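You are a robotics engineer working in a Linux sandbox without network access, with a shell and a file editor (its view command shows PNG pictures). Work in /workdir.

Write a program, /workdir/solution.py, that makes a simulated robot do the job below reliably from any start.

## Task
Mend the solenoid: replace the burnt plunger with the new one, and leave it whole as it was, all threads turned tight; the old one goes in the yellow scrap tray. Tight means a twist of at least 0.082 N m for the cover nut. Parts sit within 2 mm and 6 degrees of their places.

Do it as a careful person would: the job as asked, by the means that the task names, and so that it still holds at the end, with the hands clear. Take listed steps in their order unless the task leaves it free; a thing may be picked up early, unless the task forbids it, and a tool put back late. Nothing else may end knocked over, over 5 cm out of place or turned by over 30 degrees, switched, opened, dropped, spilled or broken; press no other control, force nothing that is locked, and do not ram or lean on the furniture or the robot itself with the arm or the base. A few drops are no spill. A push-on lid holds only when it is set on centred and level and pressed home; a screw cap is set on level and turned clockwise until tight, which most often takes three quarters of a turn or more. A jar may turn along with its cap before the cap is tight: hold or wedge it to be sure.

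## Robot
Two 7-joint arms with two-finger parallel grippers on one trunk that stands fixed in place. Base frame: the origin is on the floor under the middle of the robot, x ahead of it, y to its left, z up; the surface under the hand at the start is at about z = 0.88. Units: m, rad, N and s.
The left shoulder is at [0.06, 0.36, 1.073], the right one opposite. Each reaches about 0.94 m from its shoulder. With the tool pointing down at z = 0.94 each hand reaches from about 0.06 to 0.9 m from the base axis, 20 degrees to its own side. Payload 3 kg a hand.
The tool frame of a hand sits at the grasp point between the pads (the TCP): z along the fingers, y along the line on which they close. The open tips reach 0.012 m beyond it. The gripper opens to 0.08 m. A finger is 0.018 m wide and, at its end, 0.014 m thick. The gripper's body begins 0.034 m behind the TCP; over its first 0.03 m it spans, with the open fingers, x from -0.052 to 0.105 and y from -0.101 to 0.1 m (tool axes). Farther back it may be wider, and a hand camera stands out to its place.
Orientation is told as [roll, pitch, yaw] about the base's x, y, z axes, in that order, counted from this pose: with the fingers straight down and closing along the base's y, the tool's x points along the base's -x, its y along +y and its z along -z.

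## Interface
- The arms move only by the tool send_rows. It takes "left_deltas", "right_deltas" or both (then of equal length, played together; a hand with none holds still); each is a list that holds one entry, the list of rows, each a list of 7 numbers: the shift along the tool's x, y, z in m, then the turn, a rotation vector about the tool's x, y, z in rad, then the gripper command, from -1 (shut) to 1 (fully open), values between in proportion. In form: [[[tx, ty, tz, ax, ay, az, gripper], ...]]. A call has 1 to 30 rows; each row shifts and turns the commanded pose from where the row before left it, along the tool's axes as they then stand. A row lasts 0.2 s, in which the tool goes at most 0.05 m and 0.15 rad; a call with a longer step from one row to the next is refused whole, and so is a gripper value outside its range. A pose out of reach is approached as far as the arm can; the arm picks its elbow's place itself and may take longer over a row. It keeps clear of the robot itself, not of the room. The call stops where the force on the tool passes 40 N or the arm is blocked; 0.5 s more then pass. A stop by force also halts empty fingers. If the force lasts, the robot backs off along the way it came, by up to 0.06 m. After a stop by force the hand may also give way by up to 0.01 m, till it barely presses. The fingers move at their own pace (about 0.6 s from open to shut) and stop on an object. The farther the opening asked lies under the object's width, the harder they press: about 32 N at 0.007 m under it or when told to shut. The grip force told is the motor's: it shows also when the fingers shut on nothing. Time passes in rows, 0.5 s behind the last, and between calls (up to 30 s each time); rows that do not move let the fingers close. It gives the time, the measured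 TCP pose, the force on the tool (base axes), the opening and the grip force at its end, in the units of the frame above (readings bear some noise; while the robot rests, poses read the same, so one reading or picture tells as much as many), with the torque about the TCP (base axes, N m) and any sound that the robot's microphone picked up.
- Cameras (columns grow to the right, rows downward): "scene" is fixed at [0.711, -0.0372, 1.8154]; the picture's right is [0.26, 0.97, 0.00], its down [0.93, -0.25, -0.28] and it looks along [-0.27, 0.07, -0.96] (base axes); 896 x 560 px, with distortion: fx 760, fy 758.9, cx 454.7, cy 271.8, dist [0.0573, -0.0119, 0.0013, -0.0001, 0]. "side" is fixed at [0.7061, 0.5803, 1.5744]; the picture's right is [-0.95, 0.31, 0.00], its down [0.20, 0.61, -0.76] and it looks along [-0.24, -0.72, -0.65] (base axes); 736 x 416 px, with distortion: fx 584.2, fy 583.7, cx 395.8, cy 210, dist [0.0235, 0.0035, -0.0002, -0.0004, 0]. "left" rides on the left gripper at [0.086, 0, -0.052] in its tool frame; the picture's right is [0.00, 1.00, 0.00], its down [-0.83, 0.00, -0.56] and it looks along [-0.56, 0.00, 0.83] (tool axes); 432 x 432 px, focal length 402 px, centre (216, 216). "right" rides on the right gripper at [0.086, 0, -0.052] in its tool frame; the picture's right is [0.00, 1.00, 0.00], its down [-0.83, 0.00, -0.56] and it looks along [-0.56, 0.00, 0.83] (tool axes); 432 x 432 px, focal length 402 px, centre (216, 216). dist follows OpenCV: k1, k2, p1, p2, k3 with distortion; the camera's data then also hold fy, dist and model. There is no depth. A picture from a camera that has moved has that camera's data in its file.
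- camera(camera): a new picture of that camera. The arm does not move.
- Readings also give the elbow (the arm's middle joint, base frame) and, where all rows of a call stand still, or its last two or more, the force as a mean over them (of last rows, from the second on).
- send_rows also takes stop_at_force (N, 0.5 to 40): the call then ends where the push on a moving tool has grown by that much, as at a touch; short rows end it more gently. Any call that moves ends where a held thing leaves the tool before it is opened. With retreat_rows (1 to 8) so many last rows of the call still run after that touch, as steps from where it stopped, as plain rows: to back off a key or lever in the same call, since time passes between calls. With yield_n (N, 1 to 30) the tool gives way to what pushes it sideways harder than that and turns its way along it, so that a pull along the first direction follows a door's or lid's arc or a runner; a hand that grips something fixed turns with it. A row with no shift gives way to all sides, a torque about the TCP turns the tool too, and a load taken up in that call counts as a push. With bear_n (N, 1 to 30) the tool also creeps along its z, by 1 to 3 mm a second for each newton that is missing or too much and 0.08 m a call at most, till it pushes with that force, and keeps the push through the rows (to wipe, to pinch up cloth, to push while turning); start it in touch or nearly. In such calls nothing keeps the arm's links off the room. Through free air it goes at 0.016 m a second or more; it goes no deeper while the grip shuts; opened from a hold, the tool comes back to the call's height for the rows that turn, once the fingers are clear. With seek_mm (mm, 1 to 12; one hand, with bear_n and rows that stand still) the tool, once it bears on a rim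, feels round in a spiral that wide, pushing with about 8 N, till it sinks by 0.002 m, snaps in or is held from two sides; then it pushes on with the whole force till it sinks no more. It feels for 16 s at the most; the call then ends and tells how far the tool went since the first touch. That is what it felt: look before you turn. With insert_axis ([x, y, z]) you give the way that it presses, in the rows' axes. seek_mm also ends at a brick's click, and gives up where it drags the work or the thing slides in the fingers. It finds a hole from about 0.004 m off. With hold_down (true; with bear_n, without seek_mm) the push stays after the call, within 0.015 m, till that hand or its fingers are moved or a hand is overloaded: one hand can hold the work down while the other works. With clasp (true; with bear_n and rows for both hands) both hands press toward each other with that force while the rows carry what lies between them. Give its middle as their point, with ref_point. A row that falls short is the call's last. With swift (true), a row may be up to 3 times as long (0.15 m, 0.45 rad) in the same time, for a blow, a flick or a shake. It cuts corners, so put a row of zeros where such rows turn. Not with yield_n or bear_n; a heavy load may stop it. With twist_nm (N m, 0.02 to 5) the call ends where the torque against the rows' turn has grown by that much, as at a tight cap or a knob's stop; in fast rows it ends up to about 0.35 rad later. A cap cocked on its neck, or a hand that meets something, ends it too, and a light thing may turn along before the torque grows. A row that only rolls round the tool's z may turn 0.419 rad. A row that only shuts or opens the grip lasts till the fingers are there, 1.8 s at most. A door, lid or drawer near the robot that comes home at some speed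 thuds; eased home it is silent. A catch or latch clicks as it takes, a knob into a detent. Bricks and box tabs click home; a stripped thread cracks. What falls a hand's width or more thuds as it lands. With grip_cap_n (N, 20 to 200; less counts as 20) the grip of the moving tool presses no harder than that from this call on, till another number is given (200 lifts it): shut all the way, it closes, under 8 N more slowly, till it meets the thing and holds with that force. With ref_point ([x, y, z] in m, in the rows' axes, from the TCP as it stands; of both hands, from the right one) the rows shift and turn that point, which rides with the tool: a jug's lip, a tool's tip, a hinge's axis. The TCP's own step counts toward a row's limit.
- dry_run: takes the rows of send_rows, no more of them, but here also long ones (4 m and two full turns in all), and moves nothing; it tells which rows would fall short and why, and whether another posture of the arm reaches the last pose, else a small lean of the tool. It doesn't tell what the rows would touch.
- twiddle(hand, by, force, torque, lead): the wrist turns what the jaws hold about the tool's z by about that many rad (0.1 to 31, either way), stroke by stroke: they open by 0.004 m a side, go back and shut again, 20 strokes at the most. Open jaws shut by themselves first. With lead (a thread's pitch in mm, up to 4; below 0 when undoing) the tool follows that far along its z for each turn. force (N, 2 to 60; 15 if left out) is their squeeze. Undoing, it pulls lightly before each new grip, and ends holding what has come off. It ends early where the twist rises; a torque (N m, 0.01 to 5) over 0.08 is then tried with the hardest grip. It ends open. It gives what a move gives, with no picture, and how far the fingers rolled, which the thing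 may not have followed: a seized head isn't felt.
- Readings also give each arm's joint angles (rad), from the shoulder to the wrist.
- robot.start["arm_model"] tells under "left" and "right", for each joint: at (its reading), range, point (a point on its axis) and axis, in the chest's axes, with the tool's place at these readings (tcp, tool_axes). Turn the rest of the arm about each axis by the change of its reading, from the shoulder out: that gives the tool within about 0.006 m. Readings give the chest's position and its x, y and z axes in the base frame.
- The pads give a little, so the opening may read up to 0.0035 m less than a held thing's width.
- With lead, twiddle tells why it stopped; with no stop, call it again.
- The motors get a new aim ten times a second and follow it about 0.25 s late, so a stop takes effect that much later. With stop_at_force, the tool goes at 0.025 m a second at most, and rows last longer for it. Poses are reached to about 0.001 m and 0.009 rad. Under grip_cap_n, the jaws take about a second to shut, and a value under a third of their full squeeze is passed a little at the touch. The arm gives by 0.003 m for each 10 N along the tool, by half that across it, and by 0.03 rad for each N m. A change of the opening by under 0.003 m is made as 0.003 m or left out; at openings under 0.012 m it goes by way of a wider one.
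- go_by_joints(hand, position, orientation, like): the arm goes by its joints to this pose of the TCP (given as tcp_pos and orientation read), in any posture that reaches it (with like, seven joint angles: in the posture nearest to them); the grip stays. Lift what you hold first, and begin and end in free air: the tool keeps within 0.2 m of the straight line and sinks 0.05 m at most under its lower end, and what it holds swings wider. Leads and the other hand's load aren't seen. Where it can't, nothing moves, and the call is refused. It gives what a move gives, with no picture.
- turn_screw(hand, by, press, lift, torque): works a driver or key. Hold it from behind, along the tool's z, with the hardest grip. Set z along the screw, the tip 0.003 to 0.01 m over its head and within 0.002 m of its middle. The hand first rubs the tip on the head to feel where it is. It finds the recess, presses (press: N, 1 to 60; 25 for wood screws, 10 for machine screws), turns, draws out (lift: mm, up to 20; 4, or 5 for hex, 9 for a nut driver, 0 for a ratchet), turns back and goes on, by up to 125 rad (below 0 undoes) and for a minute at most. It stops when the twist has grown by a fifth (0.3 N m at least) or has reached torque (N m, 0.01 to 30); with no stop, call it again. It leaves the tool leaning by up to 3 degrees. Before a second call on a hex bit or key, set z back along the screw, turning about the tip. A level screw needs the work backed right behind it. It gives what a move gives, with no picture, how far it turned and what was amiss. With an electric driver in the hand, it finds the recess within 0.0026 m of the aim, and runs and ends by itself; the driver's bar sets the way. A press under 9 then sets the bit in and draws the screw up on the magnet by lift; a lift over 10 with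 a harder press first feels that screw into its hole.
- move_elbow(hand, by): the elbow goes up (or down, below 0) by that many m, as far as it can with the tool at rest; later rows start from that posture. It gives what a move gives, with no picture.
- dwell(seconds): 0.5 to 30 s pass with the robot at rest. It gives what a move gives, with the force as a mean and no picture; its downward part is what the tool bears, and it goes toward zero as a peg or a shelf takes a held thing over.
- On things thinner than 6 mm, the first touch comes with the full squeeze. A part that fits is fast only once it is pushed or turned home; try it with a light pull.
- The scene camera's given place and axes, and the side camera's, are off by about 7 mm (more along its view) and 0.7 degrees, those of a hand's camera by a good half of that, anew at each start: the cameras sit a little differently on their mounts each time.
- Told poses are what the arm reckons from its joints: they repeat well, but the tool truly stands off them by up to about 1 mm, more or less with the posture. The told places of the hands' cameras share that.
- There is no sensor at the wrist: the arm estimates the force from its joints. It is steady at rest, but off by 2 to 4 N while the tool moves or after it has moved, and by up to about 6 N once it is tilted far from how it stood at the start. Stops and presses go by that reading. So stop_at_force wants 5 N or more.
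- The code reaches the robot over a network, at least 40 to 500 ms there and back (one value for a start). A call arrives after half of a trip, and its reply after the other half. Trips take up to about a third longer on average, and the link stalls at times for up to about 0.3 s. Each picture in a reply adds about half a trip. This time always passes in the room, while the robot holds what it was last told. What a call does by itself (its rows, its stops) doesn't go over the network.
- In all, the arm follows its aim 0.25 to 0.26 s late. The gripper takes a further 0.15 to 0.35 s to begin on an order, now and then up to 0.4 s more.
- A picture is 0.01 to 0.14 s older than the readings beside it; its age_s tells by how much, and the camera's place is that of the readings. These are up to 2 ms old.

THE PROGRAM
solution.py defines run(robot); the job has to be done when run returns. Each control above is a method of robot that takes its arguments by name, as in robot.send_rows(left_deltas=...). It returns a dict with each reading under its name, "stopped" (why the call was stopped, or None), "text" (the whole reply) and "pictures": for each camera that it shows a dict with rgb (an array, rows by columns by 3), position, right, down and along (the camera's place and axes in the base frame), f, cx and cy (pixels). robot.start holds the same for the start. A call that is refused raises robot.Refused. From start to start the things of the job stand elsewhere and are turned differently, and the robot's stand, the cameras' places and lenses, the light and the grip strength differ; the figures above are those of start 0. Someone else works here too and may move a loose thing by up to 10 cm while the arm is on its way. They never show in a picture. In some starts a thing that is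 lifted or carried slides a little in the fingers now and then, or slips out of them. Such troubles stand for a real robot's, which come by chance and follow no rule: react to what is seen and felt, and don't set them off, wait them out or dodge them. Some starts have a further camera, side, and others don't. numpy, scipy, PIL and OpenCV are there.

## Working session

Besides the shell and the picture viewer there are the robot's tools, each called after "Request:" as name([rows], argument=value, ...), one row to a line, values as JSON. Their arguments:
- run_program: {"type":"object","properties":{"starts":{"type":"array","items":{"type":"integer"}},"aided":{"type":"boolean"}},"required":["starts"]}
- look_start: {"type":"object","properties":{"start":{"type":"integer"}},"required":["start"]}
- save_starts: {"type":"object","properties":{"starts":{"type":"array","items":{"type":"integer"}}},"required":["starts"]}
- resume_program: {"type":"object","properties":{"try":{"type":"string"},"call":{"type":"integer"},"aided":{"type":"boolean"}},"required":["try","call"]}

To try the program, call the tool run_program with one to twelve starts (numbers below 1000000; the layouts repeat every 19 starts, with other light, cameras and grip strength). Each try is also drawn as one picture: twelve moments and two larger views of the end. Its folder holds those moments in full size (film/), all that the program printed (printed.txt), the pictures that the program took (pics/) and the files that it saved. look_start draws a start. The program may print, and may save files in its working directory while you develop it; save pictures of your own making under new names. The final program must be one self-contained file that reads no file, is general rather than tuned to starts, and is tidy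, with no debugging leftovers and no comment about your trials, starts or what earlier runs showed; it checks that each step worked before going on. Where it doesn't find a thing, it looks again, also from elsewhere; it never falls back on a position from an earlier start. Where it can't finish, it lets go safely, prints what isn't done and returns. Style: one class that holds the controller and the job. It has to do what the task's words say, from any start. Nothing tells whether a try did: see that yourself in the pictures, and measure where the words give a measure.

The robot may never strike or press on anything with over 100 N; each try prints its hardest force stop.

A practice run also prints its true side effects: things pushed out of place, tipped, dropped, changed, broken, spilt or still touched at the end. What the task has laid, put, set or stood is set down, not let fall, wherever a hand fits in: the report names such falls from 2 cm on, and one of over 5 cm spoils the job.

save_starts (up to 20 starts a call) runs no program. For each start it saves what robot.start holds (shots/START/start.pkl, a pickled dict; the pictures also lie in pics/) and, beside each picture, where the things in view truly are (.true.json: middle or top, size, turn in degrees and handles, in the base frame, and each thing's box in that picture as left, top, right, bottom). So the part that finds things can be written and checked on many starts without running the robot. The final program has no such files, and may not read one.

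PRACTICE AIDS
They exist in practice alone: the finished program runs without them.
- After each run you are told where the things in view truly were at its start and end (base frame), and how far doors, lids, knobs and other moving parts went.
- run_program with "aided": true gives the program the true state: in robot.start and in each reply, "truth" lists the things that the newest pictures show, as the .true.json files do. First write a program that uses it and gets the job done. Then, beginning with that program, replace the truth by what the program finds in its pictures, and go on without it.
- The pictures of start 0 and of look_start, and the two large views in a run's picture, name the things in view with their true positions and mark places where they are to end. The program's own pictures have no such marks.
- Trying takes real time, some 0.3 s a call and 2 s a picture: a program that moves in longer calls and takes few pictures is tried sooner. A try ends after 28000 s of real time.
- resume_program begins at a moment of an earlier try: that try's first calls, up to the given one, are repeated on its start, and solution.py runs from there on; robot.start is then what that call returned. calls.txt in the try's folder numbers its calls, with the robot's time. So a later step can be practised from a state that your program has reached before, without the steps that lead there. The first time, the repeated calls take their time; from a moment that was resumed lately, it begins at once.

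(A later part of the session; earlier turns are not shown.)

```bash
cd /workdir && ls && ls dev runs && cat dev/base.py
```

```text
dev
lm.py
mont.py
my
pics
runs
shots
solution.py
start0
summ.py
dev:
base.py
e1.py
e2.py
e3.py
e4.py
e5.py
e6.py
e7.py
e8.py
e9.py

runs:
002_start1
003_start1
004_start1
005_start1
006_start1
007_start1
007_start20
008_start1
009_start1
010_start1
011_start1
012_start0
012_start12
012_start14
012_start17
012_start18
012_start3
012_start5
012_start6
012_start7
012_start8
import numpy as np, cv2, pickle, time
from scipy.spatial.transform import Rotation as Rot
R0 = np.diag([-1.0, 1.0, -1.0])
SH = {'left': np.array([0.06, 0.36]), 'right': np.array([0.06, -0.36])}
def rot(yaw=0, pitch=0, roll=0):
    return Rot.from_euler('xyz', [roll, pitch, yaw]).as_matrix() @ R0
def down(yaw, lean=0.0):
    return rot(yaw) @ Rot.from_rotvec([0, lean, 0]).as_matrix()
def wrap(a, p=2 * np.pi): return (a + p / 2) % p - p / 2
def G(w): return float(np.clip(w / 0.04 - 1, -1, 1))
def unit(a): return np.array([np.cos(a), np.sin(a)])
class B:
    def __init__(s, robot):
        s.r = robot; s.last = robot.start; s.n = 0; s.log = []
        s.note(robot.start)
        s.cmd = {h: s.pose(h) for h in SH}
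        s.g = {h: (G(s.last[h + '_finger_gap']) if s.last[h + '_grip_force'] < 5 else -1.0) for h in SH}
        s.yaw = {}
        for h in SH:
            p = s.cmd[h][0]; y = s.last[h + '_orientation'][2]
            est = s.az(h, p) + s.last[h + '_joint angles'][6] * (1 if h == 'left' else -1)
            s.yaw[h] = est + wrap(y - est)
        s.lean = {h: 0.0 for h in SH}
    def az(s, h, p): return np.arctan2(p[1] - SH[h][1], p[0] - SH[h][0])
    def fit_yaw(s, h, p, yaw, period=2 * np.pi):
        mid = s.az(h, p) + (-0.785 if h == 'left' else 0.785)
        return mid + wrap(yaw - mid, period)
    def note(s, o):
        if 'left_tcp_pos' in o: s.last = o
        if o.get('truth'): s.T = o['truth']
        return o
    def th(s, name): return [t for t in s.T if t['name'] == name and 'centre' in t]
    def pose(s, h):
        r, p, y = s.last[h + '_orientation']
        return np.array(s.last[h + '_tcp_pos'], float), rot(y, p, r)
    def play(s, h, way, **kw):
        for i in range(0, len(way), 30):
            p, R = s.cmd[h]; rows = []
            for q, Q, g in way[i:i + 30]:
                d = np.round(R.T @ (q - p), 4) if q is not None else np.zeros(3)
                a = np.round(Rot.from_matrix(R.T @ Q).as_rotvec(), 3) if Q is not None else np.zeros(3)
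                p = p + R @ d; R = R @ Rot.from_rotvec(a).as_matrix()
                rows.append([float(x) for x in (*d, *a, g)])
            s.cmd[h] = (p, R); s.g[h] = g
            o = s.note(s.r.send_rows(**{h + '_deltas': [rows]}, **kw))
            if o['stopped'] or 'bear_n' in kw:
                print('STOP', o['time'], str(o['stopped'])[:90]) if 'as much as' not in str(o['stopped']) else 0; s.cmd[h] = s.pose(h)
                if o['stopped']: break
        return o
    def go(s, h, p=None, yaw=None, lean=None, g=None, step=0.04, astep=0.13, hold=0, **kw):
        p0 = s.cmd[h][0]; y0 = s.yaw[h]; l0 = s.lean[h]
        p = p0 if p is None else np.array(p, float); yaw = y0 if yaw is None else yaw; lean = l0 if lean is None else lean
        g = s.g[h] if g is None else g
        n = max(1, int(np.ceil(max(np.linalg.norm(p - p0) / step, np.hypot(yaw - y0, lean - l0) / astep))))
        way = [(p0 + (p - p0) * t, down(y0 + (yaw - y0) * t, l0 + (lean - l0) * t), g) for t in np.arange(1, n + 1) / n]
        s.yaw[h] = yaw; s.lean[h] = lean
        return s.play(h, way + [(None, None, g)] * hold, **kw)
    def grip(s, h, g, **kw): return s.play(h, [(None, None, g)], **kw)
    def show(s, h, tag=''):
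        o = s.last
        print(tag, 't', o['time'], o[h + '_tcp_pos'], o[h + '_orientation'], 'F', o.get(h + '_mean force', o[h + '_contact_force']), 'Tz', o[h + '_ft_torque'][2], 'gap', o[h + '_finger_gap'], o[h + '_grip_force'])
    def pic(s, c, tag=''):
        o = s.note(s.r.camera(camera=c)); p = o['pictures'][c]
        s.log.append(dict(tag=tag, cam=c, pic=p, truth=o.get('truth'), read={k: v for k, v in s.last.items() if k not in ('pictures', 'text', 'truth')}))
        return p
    def save(s): pickle.dump(s.log, open('log.pkl', 'wb'))
    def look_at(s, h, P, yaw, lean, dist, tag=''):
        R = down(yaw, lean)
        cam = np.array(P) - R @ np.array([-0.5636, 0, 0.826]) * dist
        s.go(h, cam - R @ np.array([0.086, 0, -0.052]), yaw, lean)
        return s.pic(h, tag)
    def strokes(s, h, xy, z, yaw, n, sign, fast=True):
        way = []; op = G(0.019)
        for k in range(n):
            p = np.array([*xy, z])
            for t in (1, 2, 3): way.append((p, down(yaw + sign * np.pi * (1 / 6 - t / 9)), op))
            z += sign * 0.001 / 6
            p = np.array([*xy, z])
            way += [(p + [0, 0, 0.0001], None, -1), (None, None, -1)] if fast else [(None, None, -1)]
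            for t in (1, 2, 3): way.append((p, down(yaw + sign * np.pi * (t / 9 - 1 / 6)), -1))
            way += [(p + [0, 0, 0.0001], None, op), (None, None, op)] if fast else [(None, None, op)]
        s.yaw[h] = yaw + sign * np.pi / 6
        s.play(h, way)
        return z
    def studs(s):
        t = s.th('solenoid body')[0]; a = np.radians(t['yaw'] + 90)
        c = np.array(t['centre'][:2]) - 0.0052 * unit(a)
        return c, a
```

```bash
cd /workdir && cat dev/e9.py && cat lm.py mont.py && du -sh runs && df -h . | tail -1
```

```text
NAMES = ('solenoid body', 'new plunger', 'cover seal', 'solenoid cover', 'arc shield', 'burnt plunger', 'yellow scrap tray', 'wooden plunger block', 'cover nut')
class Lost(Exception): pass
class J(B):
    def note(s, o):
        B.note(s, o)
        if not hasattr(s, 'K'): s.K = {}; s.held = None; s.rel = None
        for l in o['text'].split('\n'):
            if 'ound' in l: print('SOUND', o.get('time'), l)
        if o.get('truth'):
            for t in o['truth']:
                if 'tilt' in t and t['name'] != 'cover nut':
                    k = s.K.get(t['name'])
                    if k and t['name'] != s.held and np.linalg.norm(np.array(k['centre']) - t['centre']) > 0.006: print('MOVED', s.last['time'], t['name'], k['centre'], k['yaw'], '->', t['centre'], t['yaw'], t['tilt'])
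                    s.K[t['name']] = t
        return o
    def th(s, name): return [s.K[name]] if name != 'cover nut' else B.th(s, name)
    def xy(s, name):
        t = s.K[name]; p = np.array(t['centre'][:2])
        if name == 'solenoid cover': p = p - 0.0070 * unit(np.radians(t['yaw'] + 90))
        return p
    def nut(s, p):
        L = s.th('cover nut')
        return min(L, key=lambda t: np.linalg.norm(t['centre'][:2] - p[:2])) if L else None
    def check(s, h, tag):
        s.pic(h, tag); p, R = s.pose(h)
        t = s.nut(p) if s.held == 'cover nut' else s.K[s.held]
        if t is not None:
            rel = np.r_[1000 * R.T @ (np.array(t['centre']) - p), t['tilt'], wrap(t['yaw'] - np.degrees(s.yaw[h]), 360)]
            if s.rel is not None and (np.abs(rel - s.rel)[:3].max() > 1.5 or np.abs(rel - s.rel)[3:].max() > 2.5): print('SLID', s.last['time'], s.held, tag, s.rel.round(1), rel.round(1), s.last[h + '_finger_gap'])
            s.rel = rel
        if s.last[h + '_finger_gap'] < 0.004: raise Lost()
    def go(s, h, *a, **kw):
        o = B.go(s, h, *a, **kw)
        if o['stopped'] and 'left the tool' in o['stopped']: raise Lost()
        return o
    def travel(s, h, xy, z, yaw=None, g=None, top=1.03):
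        p = s.cmd[h][0]
        if p[2] < top: s.go(h, [p[0], p[1], top], step=0.02)
        s.go(h, [*xy, max(top, z)], yaw, 0.0, g=g)
        if z < top: s.go(h, [*xy, z], step=0.03)
    def pick(s, h, name, xy, z, w, yaw, over=0.03):
        s.travel(h, xy, z + 0.09, yaw, g=G(w)); s.pic(h, 'far ' + name)
        for k in range(3):
            xy = np.array(s.nut(xy)['centre'][:2]) if name == 'cover nut' else s.xy(name)
            s.go(h, [*xy, max(s.cmd[h][0][2], z + over)]); s.go(h, [*xy, z + over]); s.pic(h, 'over ' + name)
            xy2 = np.array(s.nut(xy)['centre'][:2]) if name == 'cover nut' else s.xy(name)
            if np.linalg.norm(xy - xy2) < 0.002: break
            print('MOVED late', name, xy, xy2); s.go(h, [*xy, z + 0.09])
        o = s.go(h, [*xy, z], step=0.005, stop_at_force=6); s.pic(h, 'at ' + name)
        s.grip(h, -1); s.held = name; s.rel = None; s.check(h, 'gripped ' + name)
    def put(s, h, xy, z, w, yaw=None, top=1.03):
        name = s.held; p = s.cmd[h][0]
        s.go(h, [p[0], p[1], p[2] + 0.025], step=0.005); s.check(h, 'lifted ' + name)
        s.travel(h, xy, z + 0.025, yaw, top=top); s.check(h, 'carried ' + name)
        s.go(h, [*xy, z - 0.008], step=0.005, stop_at_force=5); s.check(h, 'down ' + name); print('put', name, round(s.pose(h)[0][2] - z, 4))
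        s.grip(h, G(w)); s.held = None; s.go(h, [*xy, z + 0.04]); s.pic(h, 'left ' + name)
    def insert(s, h, off, z, zover, w, yaw, top=1.03):
        name = s.held; p = s.cmd[h][0]
        s.go(h, [p[0], p[1], p[2] + 0.025], step=0.005); s.check(h, 'lifted ' + name)
        c, a = s.studs(); s.travel(h, c + off(a), top, yaw, top=top); s.check(h, 'carried ' + name)
        c, a = s.studs(); s.go(h, [*(c + off(a)), top]); s.go(h, [*(c + off(a)), zover]); s.check(h, 'before ' + name)
        s.go(h, [*(c + off(a)), z], step=0.003, stop_at_force=5); s.check(h, 'in ' + name); print('insert', name, s.pose(h)[0][2], z)
        s.held = None
        if w: s.grip(h, G(w)); s.go(h, [*c, 1.02]); s.pic(h, 'placed ' + name)
    def nut_yaw(s, h, n, a):
        yaw = s.fit_yaw(h, n, a + np.pi)
        if abs(yaw - s.az(h, n) + 0.785) > 2.05: yaw = s.fit_yaw(h, n, a)
        return yaw
    def spots(s):
        rots = [t for n, t in s.K.items() if 'rotor' in n or n == 'vice jaw']
        tilt = any(t['name'] == 'vice jaw' and abs(t['axis'][0]) > 0.3 for t in s.r.start['truth']) or any(t['yaw'] == -135 for t in rots)
        e = unit(np.pi / 4) if tilt else np.array([0, 1.0]); d = np.array([e[1], -e[0]])
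        job = [np.array(s.K[n]['centre'][:2]) for n in ('solenoid body', 'new plunger', 'yellow scrap tray', 'wooden plunger block') if n in s.K]
        dep = [q @ d for q in job]; c = job[0]
        C = [e * u + d * v for u in np.arange(c @ e - 0.2, c @ e + 0.45, 0.01) for v in np.arange(min(dep), min(max(dep), min(dep) + 0.12) + 0.001, 0.01)]
        C = [q for q in C if np.linalg.norm(q - SH['left']) < 0.76 and np.linalg.norm(q - c) > 0.165 and np.linalg.norm(q - job[1]) > 0.13 and min(np.linalg.norm(q - j) for j in job[2:]) > 0.11]
        out = []
        for r in (0.025, 0.025, 0.025, 0.06, 0.035):
            D = [q for q in C if all(np.linalg.norm(q - p) > r + rp for p, rp in out)]
            out.append((min(D, key=lambda q: np.linalg.norm(q - c)), r))
        return [p for p, r in out]
def tz(b, h, n=2): return np.mean([b.note(b.r.dwell(seconds=0.5))[h + '_ft_torque'][2] for _ in range(n)])
def job(b):
    h = 'left'
    b.go('right', [0.42, -0.28, 1.22]); b.go(h, [0.40, 0.45, 1.22]); b.pic('scene', 'scene')
    c, a0 = b.studs(); az = b.az(h, c)
    b.look_at(h, [*c, 0.96], az, 0, 0.27, 'calib'); c, a0 = b.studs()
    for y, l, d in ((1.4, 0, 0.15), (0, 0, 0.14), (0, -0.3, 0.17), (-1.5, 0, 0.15), (-3.0, 0, 0.15), (-3.0, 0.3, 0.15)): b.look_at(h, [*c, 0.96], az + y, l, d, 'calib')
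    b.go(h, [c[0] - 0.1, c[1], 1.2], 0.0, 0.25)
    for dy in (-0.07, 0.0, 0.07, 0.14, 0.21, 0.28): b.go(h, [c[0] - 0.06, c[1] + dy, 1.22], 0.0, 0.25); b.pic(h, 'survey')
    S = b.spots(); print('spots', np.round(S, 3).tolist())
    for k in range(3):
        c, a0 = b.studs(); a = a0 + k * 2 * np.pi / 3; n = c + 0.0385 * unit(a); yaw = b.nut_yaw(h, n, a)
        b.travel(h, n, 1.03, yaw, g=G(0.019)); b.pic(h, 'far stud')
        c, a0 = b.studs(); a = a0 + k * 2 * np.pi / 3; n = c + 0.0385 * unit(a); yaw = b.nut_yaw(h, n, a)
        b.go(h, [*n, 1.03], yaw); b.go(h, [*n, 1.0]); b.pic(h, 'over stud')
        z = 0.9755; b.go(h, [*n, z], stop_at_force=8); b.pic(h, 'at stud'); b.grip(h, -1)
        b.go(h, yaw=yaw + np.pi / 6); b.grip(h, G(0.019))
        for j in range(10):
            z = b.strokes(h, n, z, yaw, 12 if j < 3 else 1, 1, fast=False); b.pic(h, 'undo')
            if j >= 3:
                b.grip(h, -1); z0 = b.pose(h)[0][2]; b.go(h, [*n, z + 0.002], hold=2)
                if b.pose(h)[0][2] - z0 > 0.0012: print('free', j, b.last[h + '_grip_force']); break
                b.go(h, [*n, z]); b.grip(h, G(0.019))
        b.held = 'cover nut'; b.rel = None; b.check(h, 'gripped cover nut')
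        b.put(h, S[k], 0.8955, 0.022, b.az(h, S[k]))
    c, a0 = b.studs(); yaw = b.fit_yaw(h, c, a0 + np.pi, 2 * np.pi / 3); rel = yaw - a0
    b.pick(h, 'solenoid cover', c, 0.9745, 0.052, yaw); b.put(h, S[3], 0.8975, 0.054)
    b.pick(h, 'arc shield' if 'arc shield' in b.K or b.travel(h, c, 1.05) or b.pic(h) else 0, c, 0.9692, 0.026, yaw); b.put(h, S[4], 0.908, 0.03)
    b.pick(h, 'burnt plunger', c, 0.9692, 0.02, yaw)
    t = b.xy('yellow scrap tray'); t = t + 0.015 * (SH[h] - t) / np.linalg.norm(SH[h] - t)
    if np.linalg.norm(t - SH[h]) > 0.775: t = SH[h] + (t - SH[h]) * 0.775 / np.linalg.norm(t - SH[h])
    b.put(h, t, 0.9535, 0.024, b.az(h, t), top=1.045)
    p = b.xy('new plunger')
    if np.linalg.norm(p - SH[h]) > 0.77: print('too far'); return
    b.pick(h, 'new plunger', p, 0.945, 0.026, b.az(h, p))
    b.insert(h, lambda a: 0, 0.970, 1.015, 0.02, yaw, top=1.06)
    b.pick(h, 'arc shield', S[4], 0.902, 0.03, yaw); b.insert(h, lambda a: 0, 0.970, 0.995, 0.026, yaw)
    b.pick(h, 'solenoid cover', S[3], 0.8975, 0.054, np.radians(b.K['solenoid cover']['yaw'] + 90) + rel)
    b.insert(h, lambda a: 0, 0.970, 0.997, 0.054, b.studs()[1] + rel)
    for k in range(3):
        b.pick(h, 'cover nut', S[k], 0.8955, 0.022, b.az(h, S[k]))
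        c, a0 = b.studs(); a = a0 + k * 2 * np.pi / 3; n = c + 0.0385 * unit(a); yaw = b.nut_yaw(h, n, a)
        b.insert(h, lambda a: 0.0385 * unit(a + k * 2 * np.pi / 3), 0.977, 0.994, 0, yaw + np.pi / 6)
        z = b.pose(h)[0][2]; n = b.cmd[h][0][:2]
        if z > 0.985: print('nut not on'); return
        b.go(h, [*n, z - 0.0005], yaw - np.pi / 6); b.grip(h, G(0.019))
        for j in range(3):
            z = b.strokes(h, n, z, yaw, 11, -1, fast=False); b.pic(h, 'screw')
            c, a0 = b.studs(); a = a0 + k * 2 * np.pi / 3; yaw = yaw + wrap(a - yaw, np.pi)
        def rel_nut(): b.pic(h, 'tight'); t = b.nut(n); return t['centre'][2], wrap(t['yaw'] - b.K['solenoid body']['yaw'], 360), b.K['solenoid body']['yaw']
        for j in range(14):
            b.go(h, [*n, z], yaw + np.pi / 6); b.grip(h, -1); z -= 0.001 / 6
            if k == 2:
                o = b.note(b.r.twiddle(hand=h, by=np.pi / 3, lead=1.0, torque=0.12, force=30)); b.cmd[h] = b.pose(h); b.yaw[h] += wrap(o[h + '_orientation'][2] - b.yaw[h]); b.g[h] = G(o[h + '_finger_gap'])
                print('tw', j, round(b.yaw[h] - yaw, 2), o['text'].split('chest axes')[1].split('\n')[1:], rel_nut())
                if o['stopped']: break
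                continue
            b.go(h, [*n, z], yaw - np.pi / 6, astep=0.1); t1 = tz(b, h); gap = b.last[h + '_finger_gap']; b.grip(h, G(0.019)); t2 = tz(b, h)
            r = rel_nut(); print('st', k, j, round(t1, 3), round(t1 - t2, 3), gap, r)
            if gap > 0.012 or t1 - t2 > 0.1: break
    b.travel(h, c, 1.1, g=1); b.look_at(h, [*c, 0.96], az, 0, 0.18, 'end')
def run(robot):
    b = J(robot)
    try: job(b)
    except Lost:
        h = 'left'; print('LOST', b.last['time'], b.held, b.last['left_tcp_pos']); b.pic(h, 'lost'); p = b.pose(h)[0]
        b.go(h, [p[0], p[1], 1.1], g=1); b.look_at(h, [p[0], p[1], 0.88], b.yaw[h], 0.2, 0.33, 'lost'); print([t for t in b.T if t['name'] == b.held])
    finally: b.save()
import sys,pickle
from PIL import Image, ImageDraw
log=pickle.load(open(sys.argv[1]+'/log.pkl','rb'))
cols=int(sys.argv[2]); sc=float(sys.argv[3]); sel=sys.argv[4:]
L=[(i,e) for i,e in enumerate(log) if not sel or e['tag'] in sel or str(i) in sel]
w=int(432*sc)
W=Image.new('RGB',(w*cols,w*((len(L)+cols-1)//cols)))
for k,(i,e) in enumerate(L):
    im=Image.fromarray(e['pic']['rgb']); im=im.resize((w,int(im.height*w/im.width)),Image.LANCZOS)
    ImageDraw.Draw(im).text((3,3),f"{i} {e['tag']}",fill=(255,0,255))
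    W.paste(im,((k%cols)*w,(k//cols)*w))
W.save('my/m.png')
import sys,glob
from PIL import Image, ImageDraw
out=sys.argv[1]; cols=int(sys.argv[2]); sc=float(sys.argv[3]); fs=sys.argv[4:]
ims=[Image.open(f).convert('RGB') for f in fs]
w=int(max(i.width for i in ims)*sc); h=int(max(i.height for i in ims)*sc)
W=Image.new('RGB',(w*cols,h*((len(ims)+cols-1)//cols)))
for k,(i,f) in enumerate(zip(ims,fs)):
    i=i.resize((int(i.width*sc),int(i.height*sc)),Image.LANCZOS)
    ImageDraw.Draw(i).text((3,3),f.split('/')[-1],fill=(255,0,255))
    W.paste(i,((k%cols)*w,(k//cols)*h))
W.save(out)
1.1G	runs
/dev/vda        252G  2.5G   79G   4% /
```

```bash
cd /workdir && python3 -c "
import pickle
log=pickle.load(open('runs/012_start0/log.pkl','rb'))
print([(i,e['tag']) for i,e in enumerate(log)])
" && python3 lm.py runs/012_start0 4 0.75 1 2 3 4 5 6 7 8 9 10 11 12 13 14 15 16
```

```text
[(0, 'scene'), (1, 'calib'), (2, 'calib'), (3, 'calib'), (4, 'calib'), (5, 'calib'), (6, 'calib'), (7, 'calib'), (8, 'survey'), (9, 'survey'), (10, 'survey'), (11, 'survey'), (12, 'survey'), (13, 'survey')]
```

View /workdir/my/m.png

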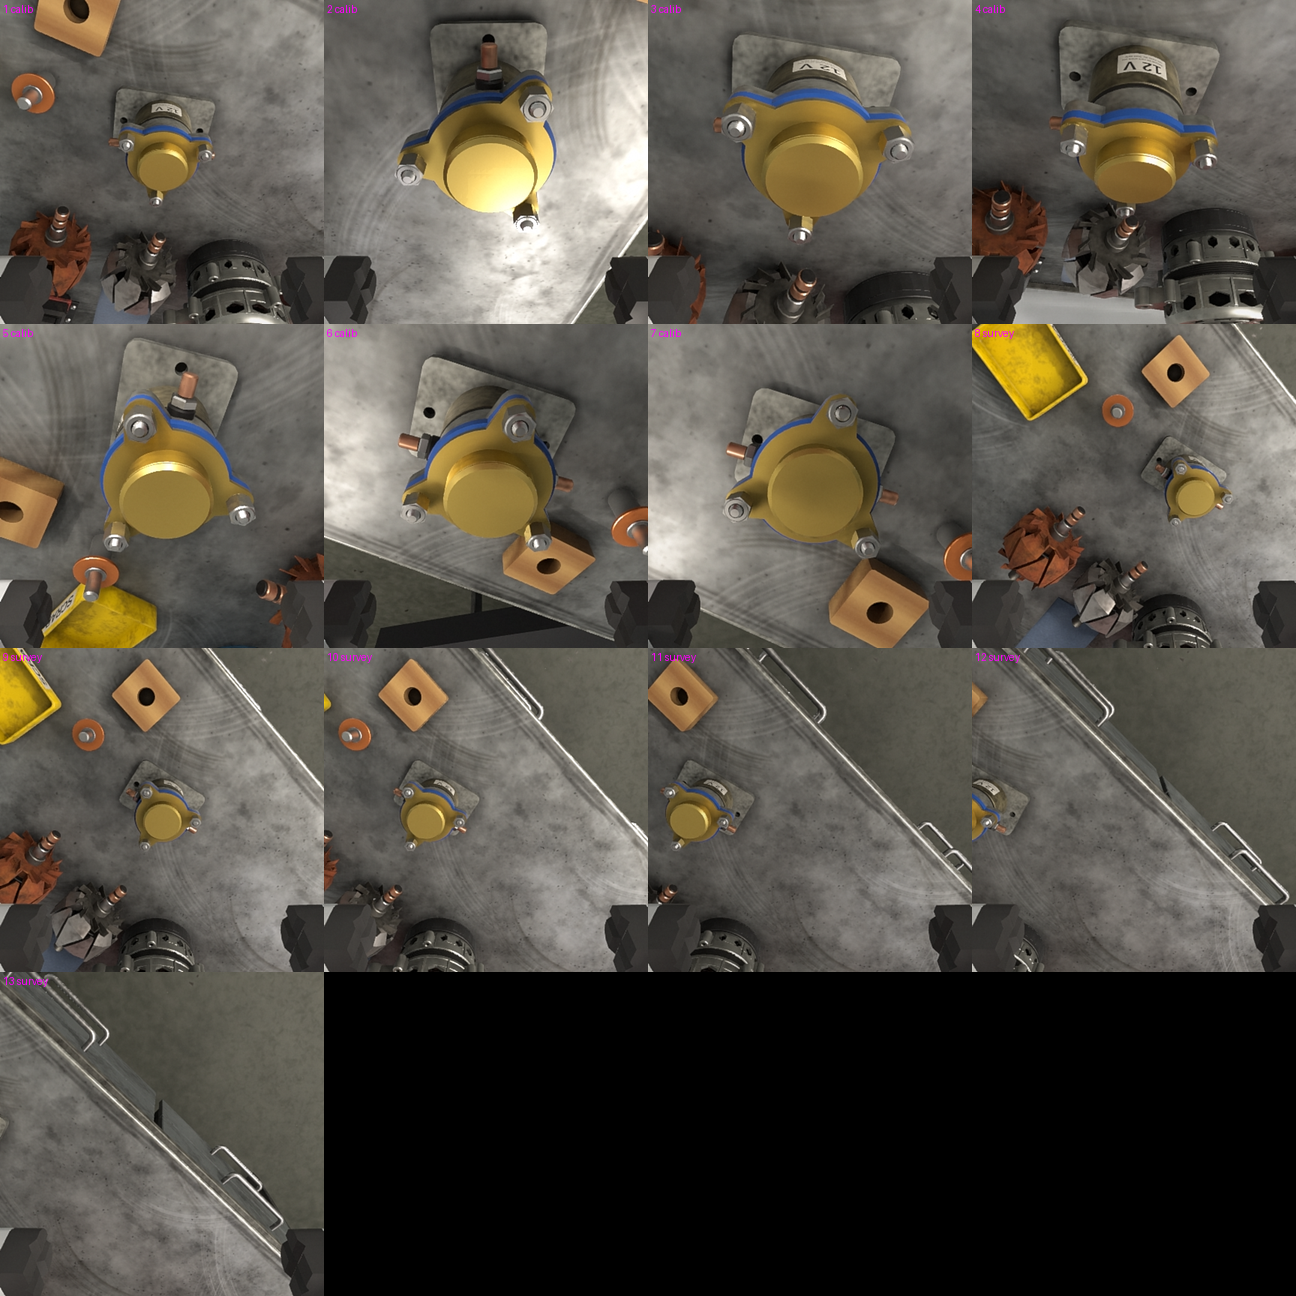

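```bash
cd /workdir && python3 -c "
import pickle,glob
for r in sorted(glob.glob('runs/*/log.pkl')):
    log=pickle.load(open(r,'rb'))
    print(r,len(log),log[-1]['tag'])
log=pickle.load(open('runs/012_start12/log.pkl','rb'))
print(' '.join(f'{i}:'+e['tag'].replace(' ','_') for i,e in enumerate(log)))
"
```

```text
runs/007_start1/log.pkl 45 nonuts
runs/007_start20/log.pkl 47 nonuts
runs/008_start1/log.pkl 14 open
runs/009_start1/log.pkl 19 old
runs/010_start1/log.pkl 30 more
runs/011_start1/log.pkl 45 tight
runs/012_start0/log.pkl 14 survey
runs/012_start12/log.pkl 109 in cover nut
runs/012_start14/log.pkl 89 lost
runs/012_start17/log.pkl 145 end
runs/012_start18/log.pkl 72 lost
runs/012_start3/log.pkl 123 in cover nut
runs/012_start5/log.pkl 109 in cover nut
runs/012_start6/log.pkl 116 lost
runs/012_start7/log.pkl 17 at stud
runs/012_start8/log.pkl 142 end
0:scene 1:calib 2:calib 3:calib 4:calib 5:calib 6:calib 7:calib 8:survey 9:survey 10:survey 11:survey 12:survey 13:survey 14:far_stud 15:over_stud 16:at_stud 17:undo 18:undo 19:undo 20:undo 21:gripped_cover_nut 22:lifted_cover_nut 23:carried_cover_nut 24:down_cover_nut 25:left_cover_nut 26:far_stud 27:over_stud 28:at_stud 29:undo 30:undo 31:undo 32:undo 33:gripped_cover_nut 34:lifted_cover_nut 35:carried_cover_nut 36:down_cover_nut 37:left_cover_nut 38:far_stud 39:over_stud 40:at_stud 41:undo 42:undo 43:undo 44:undo 45:gripped_cover_nut 46:lifted_cover_nut 47:carried_cover_nut 48:down_cover_nut 49:left_cover_nut 50:far_solenoid_cover 51:over_solenoid_cover 52:at_solenoid_cover 53:gripped_solenoid_cover 54:lifted_solenoid_cover 55:carried_solenoid_cover 56:down_solenoid_cover 57:left_solenoid_cover 58:far_arc_shield 59:over_arc_shield 60:at_arc_shield 61:gripped_arc_shield 62:lifted_arc_shield 63:carried_arc_shield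 64:down_arc_shield 65:left_arc_shield 66:far_burnt_plunger 67:over_burnt_plunger 68:at_burnt_plunger 69:gripped_burnt_plunger 70:lifted_burnt_plunger 71:carried_burnt_plunger 72:down_burnt_plunger 73:left_burnt_plunger 74:far_new_plunger 75:over_new_plunger 76:at_new_plunger 77:gripped_new_plunger 78:lifted_new_plunger 79:carried_new_plunger 80:before_new_plunger 81:in_new_plunger 82:placed_new_plunger 83:far_arc_shield 84:over_arc_shield 85:at_arc_shield 86:gripped_arc_shield 87:lifted_arc_shield 88:carried_arc_shield 89:before_arc_shield 90:in_arc_shield 91:placed_arc_shield 92:far_solenoid_cover 93:over_solenoid_cover 94:at_solenoid_cover 95:gripped_solenoid_cover 96:lifted_solenoid_cover 97:carried_solenoid_cover 98:before_solenoid_cover 99:in_solenoid_cover 100:placed_solenoid_cover 101:far_cover_nut 102:over_cover_nut 103:at_cover_nut 104:gripped_cover_nut 105:lifted_cover_nut 106:carried_cover_nut 107:before_cover_nut 108:in_cover_nut
```

```bash
cd /workdir && python3 lm.py runs/012_start12 4 0.85 14 15 16 21 22 24 25 50 51 53 54 56 57 58 59 61 && cp my/m.png my/m1.png && python3 lm.py runs/012_start12 4 0.85 62 65 66 67 69 70 72 73 74 75 77 79 80 81 82 83 && cp my/m.png my/m2.png && python3 lm.py runs/012_start12 4 0.85 84 86 88 89 91 92 93 95 97 98 100 101 102 104 106 107
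```

```text
(no output)
```

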